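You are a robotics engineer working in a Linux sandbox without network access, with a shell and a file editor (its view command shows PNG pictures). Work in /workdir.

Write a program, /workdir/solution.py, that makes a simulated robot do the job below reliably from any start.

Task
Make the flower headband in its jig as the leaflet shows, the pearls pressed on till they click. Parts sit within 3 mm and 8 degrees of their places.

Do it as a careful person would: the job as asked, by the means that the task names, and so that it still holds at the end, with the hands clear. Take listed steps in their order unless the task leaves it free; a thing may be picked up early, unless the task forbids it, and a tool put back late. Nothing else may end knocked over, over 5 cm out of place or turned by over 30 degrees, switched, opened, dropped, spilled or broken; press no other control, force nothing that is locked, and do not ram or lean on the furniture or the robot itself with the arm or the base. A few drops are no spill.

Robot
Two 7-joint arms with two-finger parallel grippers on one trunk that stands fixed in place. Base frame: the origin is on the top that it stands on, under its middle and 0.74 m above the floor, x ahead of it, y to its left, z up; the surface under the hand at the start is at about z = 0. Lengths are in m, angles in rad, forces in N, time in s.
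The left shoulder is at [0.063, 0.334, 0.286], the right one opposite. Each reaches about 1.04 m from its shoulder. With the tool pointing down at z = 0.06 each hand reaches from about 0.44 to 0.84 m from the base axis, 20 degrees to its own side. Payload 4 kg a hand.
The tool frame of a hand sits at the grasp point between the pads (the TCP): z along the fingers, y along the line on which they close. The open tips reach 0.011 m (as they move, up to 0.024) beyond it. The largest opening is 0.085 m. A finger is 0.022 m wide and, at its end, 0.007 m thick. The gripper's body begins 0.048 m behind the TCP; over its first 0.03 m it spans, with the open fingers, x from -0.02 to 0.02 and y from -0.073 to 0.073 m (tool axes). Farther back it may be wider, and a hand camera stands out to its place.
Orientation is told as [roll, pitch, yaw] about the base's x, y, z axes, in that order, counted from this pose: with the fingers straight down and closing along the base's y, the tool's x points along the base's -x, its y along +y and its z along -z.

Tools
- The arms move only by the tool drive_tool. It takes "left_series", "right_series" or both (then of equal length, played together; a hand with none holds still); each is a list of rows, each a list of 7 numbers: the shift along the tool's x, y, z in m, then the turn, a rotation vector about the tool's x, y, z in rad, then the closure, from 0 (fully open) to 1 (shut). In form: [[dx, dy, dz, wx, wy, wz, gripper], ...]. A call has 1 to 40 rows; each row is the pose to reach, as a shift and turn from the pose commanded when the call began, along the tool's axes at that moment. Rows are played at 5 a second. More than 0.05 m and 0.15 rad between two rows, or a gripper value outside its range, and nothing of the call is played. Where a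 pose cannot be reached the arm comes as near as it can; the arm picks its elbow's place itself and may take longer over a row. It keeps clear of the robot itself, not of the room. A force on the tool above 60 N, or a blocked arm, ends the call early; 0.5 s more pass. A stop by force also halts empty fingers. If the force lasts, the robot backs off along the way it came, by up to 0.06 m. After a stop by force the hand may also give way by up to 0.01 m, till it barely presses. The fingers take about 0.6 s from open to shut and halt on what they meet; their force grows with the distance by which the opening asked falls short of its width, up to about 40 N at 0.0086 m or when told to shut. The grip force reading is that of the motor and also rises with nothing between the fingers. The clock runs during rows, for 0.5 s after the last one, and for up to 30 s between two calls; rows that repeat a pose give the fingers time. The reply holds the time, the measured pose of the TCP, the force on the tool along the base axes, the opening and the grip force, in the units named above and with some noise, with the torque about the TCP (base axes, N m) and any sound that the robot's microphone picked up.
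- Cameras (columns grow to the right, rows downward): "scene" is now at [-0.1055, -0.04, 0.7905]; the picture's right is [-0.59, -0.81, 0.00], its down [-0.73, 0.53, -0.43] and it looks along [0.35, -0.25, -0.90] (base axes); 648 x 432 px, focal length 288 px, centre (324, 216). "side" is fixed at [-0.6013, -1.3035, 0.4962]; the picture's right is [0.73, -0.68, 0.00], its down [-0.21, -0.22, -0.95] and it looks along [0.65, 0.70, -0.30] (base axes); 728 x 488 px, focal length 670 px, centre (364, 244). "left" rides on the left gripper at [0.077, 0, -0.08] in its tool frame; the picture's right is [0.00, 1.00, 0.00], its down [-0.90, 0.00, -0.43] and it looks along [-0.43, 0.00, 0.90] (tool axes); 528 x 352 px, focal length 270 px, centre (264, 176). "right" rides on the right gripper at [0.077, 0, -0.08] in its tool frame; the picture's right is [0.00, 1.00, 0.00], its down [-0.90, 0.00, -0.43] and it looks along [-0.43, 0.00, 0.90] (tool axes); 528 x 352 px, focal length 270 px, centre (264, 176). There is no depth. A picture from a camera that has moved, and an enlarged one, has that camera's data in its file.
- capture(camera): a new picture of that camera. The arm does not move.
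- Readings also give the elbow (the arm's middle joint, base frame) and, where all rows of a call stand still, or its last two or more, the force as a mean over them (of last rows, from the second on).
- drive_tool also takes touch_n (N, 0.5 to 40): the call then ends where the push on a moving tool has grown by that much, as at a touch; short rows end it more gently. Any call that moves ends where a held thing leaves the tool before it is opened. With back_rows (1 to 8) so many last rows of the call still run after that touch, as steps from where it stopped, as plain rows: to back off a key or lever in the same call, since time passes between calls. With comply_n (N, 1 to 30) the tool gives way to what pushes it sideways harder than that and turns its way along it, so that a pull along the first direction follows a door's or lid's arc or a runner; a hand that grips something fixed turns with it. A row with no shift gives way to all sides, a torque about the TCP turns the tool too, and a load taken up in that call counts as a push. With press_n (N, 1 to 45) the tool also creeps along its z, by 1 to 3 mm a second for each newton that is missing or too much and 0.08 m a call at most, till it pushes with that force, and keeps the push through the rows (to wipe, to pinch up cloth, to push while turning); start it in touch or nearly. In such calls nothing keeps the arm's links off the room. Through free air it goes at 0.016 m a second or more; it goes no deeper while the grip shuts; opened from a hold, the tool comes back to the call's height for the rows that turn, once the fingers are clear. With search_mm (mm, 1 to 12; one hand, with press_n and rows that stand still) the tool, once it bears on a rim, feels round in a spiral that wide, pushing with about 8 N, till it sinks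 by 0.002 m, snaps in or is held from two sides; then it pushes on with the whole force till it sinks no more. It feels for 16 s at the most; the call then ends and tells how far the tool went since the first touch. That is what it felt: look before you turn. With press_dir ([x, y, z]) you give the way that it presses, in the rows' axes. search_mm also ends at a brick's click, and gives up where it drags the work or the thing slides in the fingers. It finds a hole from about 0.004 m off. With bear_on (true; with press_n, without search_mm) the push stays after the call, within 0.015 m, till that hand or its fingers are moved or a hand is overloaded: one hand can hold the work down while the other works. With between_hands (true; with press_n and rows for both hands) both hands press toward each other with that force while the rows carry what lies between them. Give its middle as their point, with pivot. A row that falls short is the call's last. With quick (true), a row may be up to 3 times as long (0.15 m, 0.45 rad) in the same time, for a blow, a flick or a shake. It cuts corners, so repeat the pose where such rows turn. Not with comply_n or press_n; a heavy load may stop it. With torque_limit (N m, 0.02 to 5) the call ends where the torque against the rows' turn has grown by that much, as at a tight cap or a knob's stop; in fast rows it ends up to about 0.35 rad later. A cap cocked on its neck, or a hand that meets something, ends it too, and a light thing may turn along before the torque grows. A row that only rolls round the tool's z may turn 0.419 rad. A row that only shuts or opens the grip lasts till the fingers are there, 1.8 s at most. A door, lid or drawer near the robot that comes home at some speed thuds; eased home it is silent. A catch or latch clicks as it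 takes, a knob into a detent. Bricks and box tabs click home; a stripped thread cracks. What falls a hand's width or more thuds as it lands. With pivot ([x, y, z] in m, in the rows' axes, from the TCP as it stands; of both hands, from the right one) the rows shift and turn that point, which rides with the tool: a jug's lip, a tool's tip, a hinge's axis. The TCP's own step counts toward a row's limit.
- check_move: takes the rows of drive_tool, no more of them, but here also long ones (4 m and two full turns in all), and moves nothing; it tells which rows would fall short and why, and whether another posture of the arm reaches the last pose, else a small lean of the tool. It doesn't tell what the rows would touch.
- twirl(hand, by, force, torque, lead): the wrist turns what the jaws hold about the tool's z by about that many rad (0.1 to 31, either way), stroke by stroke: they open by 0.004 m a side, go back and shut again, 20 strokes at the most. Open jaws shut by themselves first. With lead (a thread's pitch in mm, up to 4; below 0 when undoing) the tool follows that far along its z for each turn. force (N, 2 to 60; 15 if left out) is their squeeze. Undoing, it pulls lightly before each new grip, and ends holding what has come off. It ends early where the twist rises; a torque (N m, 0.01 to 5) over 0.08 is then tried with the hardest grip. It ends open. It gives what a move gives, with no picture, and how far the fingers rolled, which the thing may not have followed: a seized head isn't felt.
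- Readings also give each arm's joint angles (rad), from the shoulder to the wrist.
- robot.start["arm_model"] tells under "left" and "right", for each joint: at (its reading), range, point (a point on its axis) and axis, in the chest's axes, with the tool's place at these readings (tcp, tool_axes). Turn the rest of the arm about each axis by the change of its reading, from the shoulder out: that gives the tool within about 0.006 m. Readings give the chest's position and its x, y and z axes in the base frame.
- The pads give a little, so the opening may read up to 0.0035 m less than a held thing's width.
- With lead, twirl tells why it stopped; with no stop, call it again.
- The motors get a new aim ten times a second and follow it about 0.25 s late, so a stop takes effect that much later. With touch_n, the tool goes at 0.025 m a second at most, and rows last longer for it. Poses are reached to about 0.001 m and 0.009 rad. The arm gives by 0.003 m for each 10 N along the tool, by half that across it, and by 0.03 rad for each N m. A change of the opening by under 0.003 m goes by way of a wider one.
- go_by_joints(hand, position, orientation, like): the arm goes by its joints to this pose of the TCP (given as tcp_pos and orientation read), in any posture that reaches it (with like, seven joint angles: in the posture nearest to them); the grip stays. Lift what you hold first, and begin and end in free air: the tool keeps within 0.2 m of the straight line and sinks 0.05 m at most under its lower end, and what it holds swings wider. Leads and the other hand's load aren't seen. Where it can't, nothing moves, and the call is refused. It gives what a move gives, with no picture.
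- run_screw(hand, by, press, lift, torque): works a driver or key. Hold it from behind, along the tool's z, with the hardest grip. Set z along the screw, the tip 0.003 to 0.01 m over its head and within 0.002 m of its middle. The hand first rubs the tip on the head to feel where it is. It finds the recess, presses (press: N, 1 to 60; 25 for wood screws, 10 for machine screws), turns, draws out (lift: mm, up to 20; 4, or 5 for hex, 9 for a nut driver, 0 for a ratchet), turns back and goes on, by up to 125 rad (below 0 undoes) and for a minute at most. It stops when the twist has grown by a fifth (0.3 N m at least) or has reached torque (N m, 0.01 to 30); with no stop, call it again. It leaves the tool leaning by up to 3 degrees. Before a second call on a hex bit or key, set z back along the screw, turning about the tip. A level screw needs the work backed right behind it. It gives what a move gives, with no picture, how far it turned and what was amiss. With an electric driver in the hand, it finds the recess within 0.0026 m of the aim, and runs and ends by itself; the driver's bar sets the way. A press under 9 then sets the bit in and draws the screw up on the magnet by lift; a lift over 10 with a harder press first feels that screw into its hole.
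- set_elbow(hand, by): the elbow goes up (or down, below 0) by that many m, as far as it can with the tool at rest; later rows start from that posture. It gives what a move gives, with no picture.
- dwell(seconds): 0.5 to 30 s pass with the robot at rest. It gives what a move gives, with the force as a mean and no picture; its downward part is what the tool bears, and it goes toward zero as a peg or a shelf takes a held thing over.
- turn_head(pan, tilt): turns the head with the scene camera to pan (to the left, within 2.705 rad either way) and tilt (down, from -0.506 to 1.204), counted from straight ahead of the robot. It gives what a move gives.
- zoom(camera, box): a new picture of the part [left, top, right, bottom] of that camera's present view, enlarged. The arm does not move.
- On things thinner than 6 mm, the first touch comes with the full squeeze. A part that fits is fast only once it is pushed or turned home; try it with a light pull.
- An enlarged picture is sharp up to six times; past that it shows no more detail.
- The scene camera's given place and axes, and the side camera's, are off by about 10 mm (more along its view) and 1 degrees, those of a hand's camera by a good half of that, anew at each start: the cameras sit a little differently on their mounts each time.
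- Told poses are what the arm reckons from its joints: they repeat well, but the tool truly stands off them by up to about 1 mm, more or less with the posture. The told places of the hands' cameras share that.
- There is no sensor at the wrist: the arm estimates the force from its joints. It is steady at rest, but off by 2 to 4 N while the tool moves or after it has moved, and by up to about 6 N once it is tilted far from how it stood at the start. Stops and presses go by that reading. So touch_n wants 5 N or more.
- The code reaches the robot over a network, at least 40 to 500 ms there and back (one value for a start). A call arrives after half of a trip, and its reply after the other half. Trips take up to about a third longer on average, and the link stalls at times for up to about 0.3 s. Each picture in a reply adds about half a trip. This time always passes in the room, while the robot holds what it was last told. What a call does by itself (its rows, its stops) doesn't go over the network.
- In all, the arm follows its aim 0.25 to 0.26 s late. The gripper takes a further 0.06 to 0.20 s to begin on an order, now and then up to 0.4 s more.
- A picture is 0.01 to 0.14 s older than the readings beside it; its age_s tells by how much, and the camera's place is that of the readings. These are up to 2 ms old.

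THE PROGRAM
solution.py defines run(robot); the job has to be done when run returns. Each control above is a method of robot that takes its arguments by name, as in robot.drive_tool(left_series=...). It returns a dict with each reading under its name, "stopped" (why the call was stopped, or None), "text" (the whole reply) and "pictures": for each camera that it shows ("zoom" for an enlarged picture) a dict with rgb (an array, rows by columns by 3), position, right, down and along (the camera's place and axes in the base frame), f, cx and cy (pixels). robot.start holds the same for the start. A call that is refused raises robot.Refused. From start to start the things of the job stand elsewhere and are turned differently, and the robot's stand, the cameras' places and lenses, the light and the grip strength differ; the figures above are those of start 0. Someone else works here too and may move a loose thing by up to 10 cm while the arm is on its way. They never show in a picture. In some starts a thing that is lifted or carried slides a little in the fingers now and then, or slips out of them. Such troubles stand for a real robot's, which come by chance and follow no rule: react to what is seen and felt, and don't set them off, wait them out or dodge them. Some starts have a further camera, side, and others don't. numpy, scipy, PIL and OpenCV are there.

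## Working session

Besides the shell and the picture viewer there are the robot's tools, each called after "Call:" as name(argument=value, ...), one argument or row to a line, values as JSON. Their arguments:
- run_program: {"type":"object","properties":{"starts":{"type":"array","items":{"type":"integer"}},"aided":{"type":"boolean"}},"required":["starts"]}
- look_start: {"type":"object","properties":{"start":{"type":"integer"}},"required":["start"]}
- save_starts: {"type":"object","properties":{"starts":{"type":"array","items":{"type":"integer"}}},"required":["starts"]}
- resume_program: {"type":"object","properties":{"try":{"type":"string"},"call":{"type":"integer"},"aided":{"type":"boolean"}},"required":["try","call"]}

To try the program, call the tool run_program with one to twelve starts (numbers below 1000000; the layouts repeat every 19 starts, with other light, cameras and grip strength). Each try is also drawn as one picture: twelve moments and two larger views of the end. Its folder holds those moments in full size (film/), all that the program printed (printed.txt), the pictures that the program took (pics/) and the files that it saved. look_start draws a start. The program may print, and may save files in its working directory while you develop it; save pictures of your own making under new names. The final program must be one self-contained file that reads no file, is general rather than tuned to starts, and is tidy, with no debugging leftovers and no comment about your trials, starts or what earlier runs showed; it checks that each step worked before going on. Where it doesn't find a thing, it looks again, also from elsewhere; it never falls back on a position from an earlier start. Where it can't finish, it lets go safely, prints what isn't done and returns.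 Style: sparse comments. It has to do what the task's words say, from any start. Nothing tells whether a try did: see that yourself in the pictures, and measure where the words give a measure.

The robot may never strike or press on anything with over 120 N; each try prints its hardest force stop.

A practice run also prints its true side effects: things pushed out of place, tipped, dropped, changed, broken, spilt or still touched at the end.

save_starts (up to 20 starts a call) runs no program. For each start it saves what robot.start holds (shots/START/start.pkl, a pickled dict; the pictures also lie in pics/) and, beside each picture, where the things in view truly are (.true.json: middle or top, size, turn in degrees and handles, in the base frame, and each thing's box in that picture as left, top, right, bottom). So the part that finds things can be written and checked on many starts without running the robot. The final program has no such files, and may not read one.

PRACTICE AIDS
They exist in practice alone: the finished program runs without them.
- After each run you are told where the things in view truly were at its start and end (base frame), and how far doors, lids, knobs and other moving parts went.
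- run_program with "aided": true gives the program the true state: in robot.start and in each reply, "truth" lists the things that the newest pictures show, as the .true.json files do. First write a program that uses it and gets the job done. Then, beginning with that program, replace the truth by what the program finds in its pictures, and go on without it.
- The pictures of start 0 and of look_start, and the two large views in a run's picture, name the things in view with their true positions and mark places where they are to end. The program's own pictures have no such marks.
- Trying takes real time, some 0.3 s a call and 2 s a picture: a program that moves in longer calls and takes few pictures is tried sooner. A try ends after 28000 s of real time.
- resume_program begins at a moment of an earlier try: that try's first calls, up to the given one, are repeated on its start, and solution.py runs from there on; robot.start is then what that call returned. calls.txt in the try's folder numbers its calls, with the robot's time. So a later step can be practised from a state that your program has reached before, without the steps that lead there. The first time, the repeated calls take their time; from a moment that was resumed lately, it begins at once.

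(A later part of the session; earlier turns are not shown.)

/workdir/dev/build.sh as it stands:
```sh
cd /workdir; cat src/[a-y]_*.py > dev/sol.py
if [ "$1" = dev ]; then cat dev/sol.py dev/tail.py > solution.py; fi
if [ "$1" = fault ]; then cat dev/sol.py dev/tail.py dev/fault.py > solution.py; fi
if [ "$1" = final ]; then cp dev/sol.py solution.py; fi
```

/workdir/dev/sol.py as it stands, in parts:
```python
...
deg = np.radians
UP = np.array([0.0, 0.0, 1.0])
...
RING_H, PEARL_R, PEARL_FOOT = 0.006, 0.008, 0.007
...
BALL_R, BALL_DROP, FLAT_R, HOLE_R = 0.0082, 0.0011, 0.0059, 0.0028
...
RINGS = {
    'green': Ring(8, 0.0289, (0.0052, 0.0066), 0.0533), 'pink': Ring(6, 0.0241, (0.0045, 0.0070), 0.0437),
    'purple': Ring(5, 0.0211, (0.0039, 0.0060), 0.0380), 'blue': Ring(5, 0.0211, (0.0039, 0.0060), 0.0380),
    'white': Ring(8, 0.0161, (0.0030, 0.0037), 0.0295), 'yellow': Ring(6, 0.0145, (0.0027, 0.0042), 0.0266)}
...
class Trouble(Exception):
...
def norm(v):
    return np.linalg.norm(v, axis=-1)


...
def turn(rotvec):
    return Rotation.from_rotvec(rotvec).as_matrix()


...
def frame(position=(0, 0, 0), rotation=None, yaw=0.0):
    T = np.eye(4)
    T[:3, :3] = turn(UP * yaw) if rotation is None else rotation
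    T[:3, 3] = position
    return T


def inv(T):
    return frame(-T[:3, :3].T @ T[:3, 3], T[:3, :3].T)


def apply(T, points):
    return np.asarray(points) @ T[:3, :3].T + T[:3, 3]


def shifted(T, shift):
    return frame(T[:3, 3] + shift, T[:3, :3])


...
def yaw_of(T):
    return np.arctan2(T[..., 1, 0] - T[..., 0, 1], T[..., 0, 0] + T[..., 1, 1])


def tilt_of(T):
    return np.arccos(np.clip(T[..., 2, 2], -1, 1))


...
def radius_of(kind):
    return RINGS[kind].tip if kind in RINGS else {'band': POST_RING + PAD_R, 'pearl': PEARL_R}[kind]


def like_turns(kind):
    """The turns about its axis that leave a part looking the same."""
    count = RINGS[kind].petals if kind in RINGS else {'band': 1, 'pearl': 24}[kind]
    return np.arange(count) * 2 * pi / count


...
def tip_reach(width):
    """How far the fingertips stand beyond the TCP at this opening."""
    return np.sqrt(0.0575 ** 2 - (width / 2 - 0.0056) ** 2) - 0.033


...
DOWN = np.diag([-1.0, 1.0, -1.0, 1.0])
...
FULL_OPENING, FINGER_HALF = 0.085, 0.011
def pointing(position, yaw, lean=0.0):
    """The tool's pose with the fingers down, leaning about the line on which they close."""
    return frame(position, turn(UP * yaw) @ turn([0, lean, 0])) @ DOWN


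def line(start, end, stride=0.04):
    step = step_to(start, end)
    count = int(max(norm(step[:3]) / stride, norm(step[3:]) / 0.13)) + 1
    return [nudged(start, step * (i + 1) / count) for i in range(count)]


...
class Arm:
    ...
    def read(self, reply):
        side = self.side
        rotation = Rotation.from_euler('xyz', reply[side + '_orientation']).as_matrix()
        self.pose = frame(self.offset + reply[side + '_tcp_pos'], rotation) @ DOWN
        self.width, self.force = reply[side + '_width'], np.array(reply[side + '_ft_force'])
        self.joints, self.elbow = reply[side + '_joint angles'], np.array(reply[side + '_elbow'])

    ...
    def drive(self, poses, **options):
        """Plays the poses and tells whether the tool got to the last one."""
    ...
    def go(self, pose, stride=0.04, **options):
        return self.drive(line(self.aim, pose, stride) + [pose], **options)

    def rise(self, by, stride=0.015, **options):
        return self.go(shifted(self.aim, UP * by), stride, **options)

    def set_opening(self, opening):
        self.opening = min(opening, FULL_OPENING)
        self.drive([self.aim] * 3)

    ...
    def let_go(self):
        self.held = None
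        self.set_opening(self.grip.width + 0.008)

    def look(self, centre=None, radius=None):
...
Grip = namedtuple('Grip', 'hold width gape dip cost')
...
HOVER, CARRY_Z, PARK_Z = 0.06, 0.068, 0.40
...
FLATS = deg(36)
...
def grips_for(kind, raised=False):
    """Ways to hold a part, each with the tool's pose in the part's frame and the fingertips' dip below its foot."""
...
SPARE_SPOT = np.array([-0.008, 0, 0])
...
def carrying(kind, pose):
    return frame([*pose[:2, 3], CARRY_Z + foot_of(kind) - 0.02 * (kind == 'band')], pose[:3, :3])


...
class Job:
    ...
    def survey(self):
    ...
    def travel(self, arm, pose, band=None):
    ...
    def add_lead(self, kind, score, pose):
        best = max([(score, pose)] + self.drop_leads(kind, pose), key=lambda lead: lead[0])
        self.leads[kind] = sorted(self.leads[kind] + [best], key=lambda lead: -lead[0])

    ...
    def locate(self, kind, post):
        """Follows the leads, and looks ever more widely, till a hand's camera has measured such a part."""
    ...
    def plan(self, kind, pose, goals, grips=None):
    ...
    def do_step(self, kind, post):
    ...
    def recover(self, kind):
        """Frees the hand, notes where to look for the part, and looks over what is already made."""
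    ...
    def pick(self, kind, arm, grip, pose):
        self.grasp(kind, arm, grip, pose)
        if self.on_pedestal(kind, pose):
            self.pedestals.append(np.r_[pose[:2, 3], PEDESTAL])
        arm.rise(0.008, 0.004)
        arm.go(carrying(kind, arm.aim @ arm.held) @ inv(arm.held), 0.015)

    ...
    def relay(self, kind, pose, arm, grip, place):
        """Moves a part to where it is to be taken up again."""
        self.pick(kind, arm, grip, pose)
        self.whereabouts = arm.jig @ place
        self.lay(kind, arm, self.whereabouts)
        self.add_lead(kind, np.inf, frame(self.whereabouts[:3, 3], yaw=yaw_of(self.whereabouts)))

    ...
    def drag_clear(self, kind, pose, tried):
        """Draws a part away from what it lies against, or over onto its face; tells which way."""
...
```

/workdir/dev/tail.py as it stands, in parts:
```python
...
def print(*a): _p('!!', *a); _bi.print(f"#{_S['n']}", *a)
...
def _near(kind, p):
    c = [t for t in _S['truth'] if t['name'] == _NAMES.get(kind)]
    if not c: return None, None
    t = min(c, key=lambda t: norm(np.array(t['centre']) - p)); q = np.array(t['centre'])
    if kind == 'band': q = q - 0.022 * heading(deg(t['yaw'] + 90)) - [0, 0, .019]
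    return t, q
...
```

```bash
cd /workdir; grep -n -i "slipped" runs/013_*/printed.txt | head; for s in 14 3; do f=runs/014_start$s/log.txt; n=$(grep -n "slipped" $f | head -1 | cut -d: -f1); sed -n "$((n-10)),$((n+22))p" $f | cut -c1-200 | sed 's/q=\[[^]]*\] el=\[[^]]*\]//' ; echo; done; for d in runs/015_* runs/016_* runs/017_*; do grep -A1 -B1 slipped $d/printed.txt | awk -v d=$d '/FAULT/{f=1;next} /slipped/{if(!f)print d,$0; f=0}' ; done | head -20
```

```text
      err=[ 0.43  0.07 -0.41] [ 0.06  0.23 -0.11]
  #294 t=383.1 r n=4 p=[435.2 -77.4  93.7] w=16.0 F=[0.4, 1.6, -2.2]    
      err=[-0.33  0.13  0.4 ] [ 0.02 -0.02 -0.05]
  #296 t=385.4 r n=7 p=[ 304.  -227.5   92.9] w=12.5 F=[0.4, 0.6, 0.0]    
  #297 pic 65 right thread
    fit61 look_in_hand pearl NONE p=[ 304.12 -227.     74.68] yaw=-15.0 tilt=0.2 d=[0. 0. 0.] [0. 0. 0.] shares=[0.12, 0.12, 0.43, 0.43]  | truth d=[ -1.88   0.   -55.32] yaw=58.0 tilt=14
    fit62 post_shift yellow p=[ 325.66 -221.47   35.  ] yaw=148.4 tilt=0.0 d=[-0.82  0.    0.  ] [ 0.   -0.   -1.57] shares=[1.0, 1.0, 1.0]  | truth d=[-0.34  1.53  0.  ] yaw=-31.0 tilt=0
  #298 t=387.3 r n=3 p=[ 325.2 -222.1   82.5] w=12.5 F=[0.5, 1.3, -1.2]    
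      err=[-0.47 -0.16  0.2 ] [-0.29  0.   -0.02]
  #299 t=388.3 r n=2 p=[ 326.  -221.6   76.9] w=12.2 F=[-0.5, 2.0, 1.2]    
!! pearl (left): it slipped out of the fingers; looking again
  #300 t=389.8 r n=3 p=[ 326.2 -221.5   77. ] w=24.3 F=[0.2, 1.7, -0.2]    
  #301 t=391.5 r n=5 p=[ 325.5 -221.9  137.3] w=24.3 F=[-1.5, 2.2, -2.0]    
      err=[-0.37 -0.17  0.24] [ 0.01  0.1  -0.01]
  #303 t=393.4 r n=4 p=[ 267.4 -275.6  140.1] w=85.1 F=[-0.8, 1.8, 2.6]    
  #304 pic 66 right straighten
    fit63 straighten band p=[ 269.91 -274.55   12.  ] yaw=-1.3 tilt=0.0 d=[ 0.37 -0.03 -0.  ] [ 0.   -0.   -1.28] shares=[0.72, 0.7, 0.7]  | truth d=[-0.09  1.06 -0.  ] yaw=-91.0 tilt=0
  plan right lean=6 hold=[11.69 60.42 26.93] w=0.005 twist=-34->-33
  #307 t=396.0 r n=3 p=[ 282.8 -213.9   98.7] w=18.9 F=[0.9, 1.6, -1.5]    
  #308 pic 67 right grasp
    fit64 grasp band p=[ 269.32 -274.66   12.  ] yaw=-1.0 tilt=0.0 d=[-0.59 -0.12 -0.  ] [-0.    0.    0.29] shares=[0.6, 0.64, 0.63]  | truth d=[-0.69  0.95 -0.  ] yaw=-91.0 tilt=0
  #309 t=397.8 r n=3 p=[ 281.7 -215.1   69.1] w=18.9 F=[0.3, 1.7, 0.0]    
      err=[-0.4  -0.18  0.22] [-0.   -0.19 -0.01]
  #310 t=399.1 r n=3 p=[ 282.1 -215.5   56.8] w=18.9 F=[0.9, -2.0, -0.6]    
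      err=[-0.   -0.58 -0.08] [-0.01 -0.19 -0.12]
  #311 t=400.9 r n=6 p=[ 282.6 -215.    38.6] w=18.9 F=[-0.1, 4.0, -1.3]  {'touch_n': 8}  
      err=[ 0.5  -0.08 -0.28] [-0.01 -0.19 -0.12]
  #312 t=402.7 r n=3 p=[ 282.7 -214.9   38.7] w=4.8 F=[-1.2, 1.9, -0.2]    
  #313 t=403.8 r n=2 p=[ 282.  -214.3   38.7] w=4.8 F=[0.1, 1.7, -1.4]  {'touch_n': 12}  
      err=[ 0.21  0.35 -0.2 ] [-0.13  0.27  0.4 ]
  #314 t=405.2 r n=3 p=[ 282.  -214.3   38.6] w=12.8 F=[-0.1, 2.3, -1.6]    
  #315 t=406.9 r n=5 p=[ 281.8 -214.5   98.5] w=12.8 F=[1.8, 0.2, -2.2]    
      err=[ 0.01  0.15 -0.4 ] [0.14 0.21 0.29]

  #89 t=115.9 r n=3 p=[ 402.4 -326.    40.9] w=38.4 F=[-0.6, 0.1, -0.5]    
  #90 t=117.1 r n=3 p=[ 402.6 -326.1   48.9] w=38.4 F=[-0.9, 0.3, -2.6]    
      err=[ 0.03 -0.1  -0.19] [-0.29 -0.17  0.03]
  #91 t=118.5 r n=4 p=[ 402.5 -326.3   89.2] w=38.4 F=[-0.2, 1.0, -2.1]    
      err=[-0.09 -0.24  0.4 ] [-0.11 -0.07  0.01]
  #93 t=120.5 r n=6 p=[ 337.6 -147.1   89.1] w=38.4 F=[0.9, -0.9, -1.2]    
  #94 pic 26 right thread
    fit22 look_in_hand blue p=[ 337.61 -146.95   71.2 ] yaw=54.6 tilt=0.1 d=[ 0.04  0.29 -0.  ] [ 0.   -0.    0.26] shares=[1.0, 1.0, 0.57]  | truth d=[-0.39 -0.95  0.2 ] yaw=-90.0 tilt=1
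    fit23 post_shift band p=[270.03 -75.46  12.  ] yaw=-0.3 tilt=0.0 d=[-0.24  0.36 -0.  ] [ 0.    0.   -0.44] shares=[0.98, 0.98, 0.98]  | truth d=[ 0.03 -0.46 -0.  ] yaw=-90.0 tilt=0
  #95 t=122.2 r n=3 p=[ 324.7 -129.8   77.8] w=28.8 F=[0.1, -0.1, -0.5]    
!! blue (right): it slipped out of the fingers; looking again
  #96 t=123.8 r n=3 p=[ 324.7 -129.8   77.8] w=46.1 F=[-0.1, 0.1, -0.3]    
  #97 t=125.7 r n=6 p=[ 324.4 -129.7  138.4] w=46.1 F=[0.1, 0.3, -1.7]    
      err=[-0.42 -0.06  0.6 ] [-0.    0.05  0.05]
  #99 t=127.0 r n=3 p=[ 315.2 -100.7  137.3] w=85.3 F=[-0.3, 0.4, -1.2]    
  #100 pic 27 right straighten
    fit24 straighten band p=[270.18 -75.7   12.  ] yaw=-0.2 tilt=0.0 d=[-0.1   0.12 -0.  ] [ 0.    0.   -0.34] shares=[0.84, 0.84, 0.79]  | truth d=[ 0.18 -0.7  -0.  ] yaw=-90.0 tilt=0
  #102 t=129.3 r n=4 p=[ 342.2 -160.6  146.1] w=85.3 F=[-0.5, 2.1, -1.4]    
  #103 pic 28 right inspect
  #104 pic 29 right inspect
    fit25 inspect blue p=[ 339.82 -164.94   14.32] yaw=-4.2 tilt=0.0 d=[ 0.06 -1.37 -2.68] [ 0.    0.   -0.08] shares=[1.0, 1.0, 1.0]  | truth d=[-0.18 -0.94 -0.68] yaw=-76.0 tilt=0
  plan right lean=0 hold=[ 0.    0.   21.12] w=0.038 twist=73->53
  #107 t=132.4 r n=4 p=[ 339.6 -165.3   95.9] w=50.4 F=[0.5, 1.1, -0.1]    
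  #108 pic 30 right grasp
    fit26 grasp blue p=[ 339.78 -164.65   15.  ] yaw=67.7 tilt=0.0 d=[ 0.26  0.14 -0.  ] [ 0.   -0.   -0.05] shares=[1.0, 1.0, 1.0]  | truth d=[-0.22 -0.65 -0.  ] yaw=-76.0 tilt=0
  #109 t=133.9 r n=3 p=[ 339.2 -164.5   66.4] w=50.4 F=[-0.5, 0.1, 0.6]    
      err=[-0.27  0.24  0.12] [-0.17  0.11 -0.09]
  #110 t=135.2 r n=3 p=[ 339.8 -164.2   54.1] w=50.4 F=[-0.3, 0.5, -0.2]    
      err=[ 0.33  0.54 -0.18] [-0.   -0.34 -0.09]
  #111 t=137.0 r n=6 p=[ 339.3 -164.9   36.1] w=50.4 F=[0.9, 1.5, 0.5]  {'touch_n': 8}  
      err=[-0.17 -0.16 -0.18] [-0.17  0.11  0.02]
  #112 t=138.6 r n=3 p=[ 339.4 -164.9   36.1] w=38.4 F=[0.7, 1.0, 0.2]    
  #113 t=140.1 r n=4 p=[ 339.1 -164.9   44.3] w=38.4 F=[-0.1, 1.1, -2.5]    

runs/015_start27 #275 green (middle): it slipped out of the fingers; looking again
runs/015_start28 #550 pearl (left): it slipped out of the fingers; looking again
runs/016_start21 #497 pearl (right): it slipped out of the fingers; looking again
runs/016_start27 #257 green (middle): it slipped out of the fingers; looking again
runs/016_start27 #862 green (middle): it slipped out of the fingers; looking again
runs/016_start31 #327 yellow (left): it slipped out of the fingers; looking again
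runs/016_start31 #560 pearl (left): it slipped out of the fingers; looking again
runs/017_start27 #70 band (jig): it slipped out of the fingers; looking again
runs/017_start27 #252 green (middle): it slipped out of the fingers; looking again
runs/017_start27 #304 green (middle): it slipped out of the fingers; looking again
runs/017_start27 #428 green (middle): it slipped out of the fingers; looking again
runs/017_start27 #1050 pink (middle): it slipped out of the fingers; looking again
runs/017_start27 #1076 pink (middle): it slipped out of the fingers; looking again
runs/017_start27 #1182 white (middle): it slipped out of the fingers; looking again
```

```bash
cd /workdir; cat dev/ed.py; cat > dev/exp_roll.py <<'E'


# ======== experiment: rolling
import zlib as _zl
def axle_grips(kind, leans):
    if kind == 'pearl':
        return [g for g in grips_for(kind) if abs(g.hold[1, 1]) > 0.999]
    out = []
    for yaw, lean in itertools.product(np.arange(0, 2 * pi - 0.1, FLATS), leans):
        w = RINGS[kind].across
        depth = (RING_H / 2 + 0.0002 - FINGER_HALF * abs(np.sin(lean))) / np.cos(lean)
        out.append(Grip(pointing(np.zeros(3), yaw, lean) @ frame([0, 0, depth - tip_reach(w)]), w, w + 0.012, 0.0002, 0))
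    return out
def _roll(job, kind, pose, arm, grip, place, way, short, press):
    job.pick(kind, arm, grip, pose)
    goal = job.whereabouts = arm.jig @ place
    if not job.travel(arm, carrying(kind, goal) @ inv(arm.held)): raise Trouble('no way to its place')
    seat = goal @ inv(arm.held)
    for height in (0.028, 0.018): arm.go(shifted(seat, UP * height), 0.01)
    arm.go(shifted(seat, UP * -0.001), 0.002, touch_n=5)
    arm.held = None
    if short < 0.009: arm.set_opening(grip.width - short)
    def peek():
        v = arm.look(goal[:3, 3], 0.04); t, q = _near(kind, goal[:3, 3])
        return (t['tilt'], tuple(((q - arm.pose[:3, 3]) @ arm.pose[:3, :3] * 1000).round().tolist())) if t else None
    a = peek()
    arm.drive([arm.aim] * 3 + line(arm.aim, shifted(arm.aim, way), 0.0015), press_n=press, press_dir=(arm.aim[:3, :3].T @ -UP).tolist())
    b = peek()
    arm.let_go(); arm.rise(HOVER)
    c = peek()
    job.add_lead(kind, np.inf, frame(goal[:3, 3]))
    return a, b, c and c[0]
def _make(job):
    rng = np.random.default_rng(_zl.crc32(job.robot.start['pictures']['scene']['rgb'].tobytes()))
    job.survey(); job.do_step(*job.todo[0]); job.todo.pop(0)
    ring = ['yellow', 'white', 'blue', 'green', 'pink', 'purple'][_KINDS.get(int(round(job.robot.start['pictures']['scene']['f'] * 1000)), int(rng.integers(6)))]
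    for kind, count in ((ring, 7), ('pearl', 7)):
        _S['tag'] = kind
        for i in range(count):
            try:
                job.room.failed = []
                pose = job.whereabouts = job.locate(kind, 'middle')
                short, press = rng.choice([0.0012, 0.0025, 0.009], p=[.45, .35, .2]), int(rng.choice([5, 9]))
                t, _ = _near(kind, pose[:3, 3]); before = t and t['tilt']
                if kind == 'pearl':
                    tilt = tilt_of(pose); up = tilt < deg(30)
                    lying = frame(apply(pose, -BALL_DROP * UP), yaw=np.arctan2(-pose[1, 2], -pose[0, 2]))
                    angle = deg(rng.choice([100, 133, 180])) if up else tilt
                    spots = [frame(apply(job.room.jig, SPARE_SPOT + UP * 0.0072), yaw=yaw_of(lying) + a) for a in like_turns('pearl')]
                    spots = [s @ frame([-0.01, 0, 0]) for s in spots]
                    arm, grip, place = job.plan('pearl', lying, spots, axle_grips(kind, None))
                    way = (arm.jig @ place)[:3, 0] * BALL_R * angle
                    seen = inv(lying) @ pose
                    r = _roll(job, kind, pose, arm, grip._replace(hold=inv(seen) @ grip.hold), place @ seen, way, short, press)
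                    print(f'ROLL pearl {before} by {np.degrees(angle):.0f} short {short} press {press} ->', *r)
                elif tilt_of(pose) > deg(10):
                    job.drag_clear(kind, pose, []); job.recover(kind)
                else:
                    lean, final = deg(rng.choice([-12, -18])), deg(rng.choice([45, 55]))
                    grips = axle_grips(kind, [lean]); R = radius_of(kind); tip = final - lean
                    for k in rng.permutation(len(grips)):
                        g = grips[k]; yaw = yaw_of(g.hold @ DOWN)
                        spots = [frame(apply(job.room.jig, SPARE_SPOT + UP * (R * np.sin(tip) + 0.003 * np.cos(tip))), yaw=a) @ frame([-R / 2, 0, 0], turn([0, tip, 0])) @ frame(yaw=-yaw) for a in like_turns('pearl')]
                        with suppress(Trouble):
                            arm, grip, place = job.plan(kind, pose, spots, [g]); break
                    else:
                        print('ROLL no plan', kind); job.relay(kind, pose, *job.plan(kind, pose, [frame(apply(job.room.jig, SPARE_SPOT + UP * 0.003), yaw=a) for a in like_turns('pearl')])); continue
                    way = (arm.jig @ place)[:3, 2] * (1, 1, 0); way *= R / norm(way)
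                    r = _roll(job, kind, pose, arm, grip, place, way, short, press)
                    print(f'ROLL {kind} {before} lean {np.degrees(lean):.0f}->{np.degrees(final):.0f} short {short} press {press} ->', *r)
            except (Trouble, job.robot.Refused) as e:
                print('trouble', kind, e); job.recover(kind)
        if kind != 'pearl':
            with suppress(Trouble):
                job.do_step(kind, 'middle')
Job.make = _make; _KINDS = {}
E
sh dev/build.sh; cat dev/sol.py dev/tail.py dev/exp_roll.py > solution.py; python3 -c "import ast;ast.parse(open('solution.py').read())"
```

```text
def sub(f,a,b):
    f='src/'+f; s=open(f).read(); assert s.count(a)==1,(f,a,s.count(a)); open(f,'w').write(s.replace(a,b))
def between(f,a,b,new):
    f='src/'+f; s=open(f).read(); i=s.index(a); j=s.index(b,i) if b else len(s); open(f,'w').write(s[:i]+new+s[j:])
```

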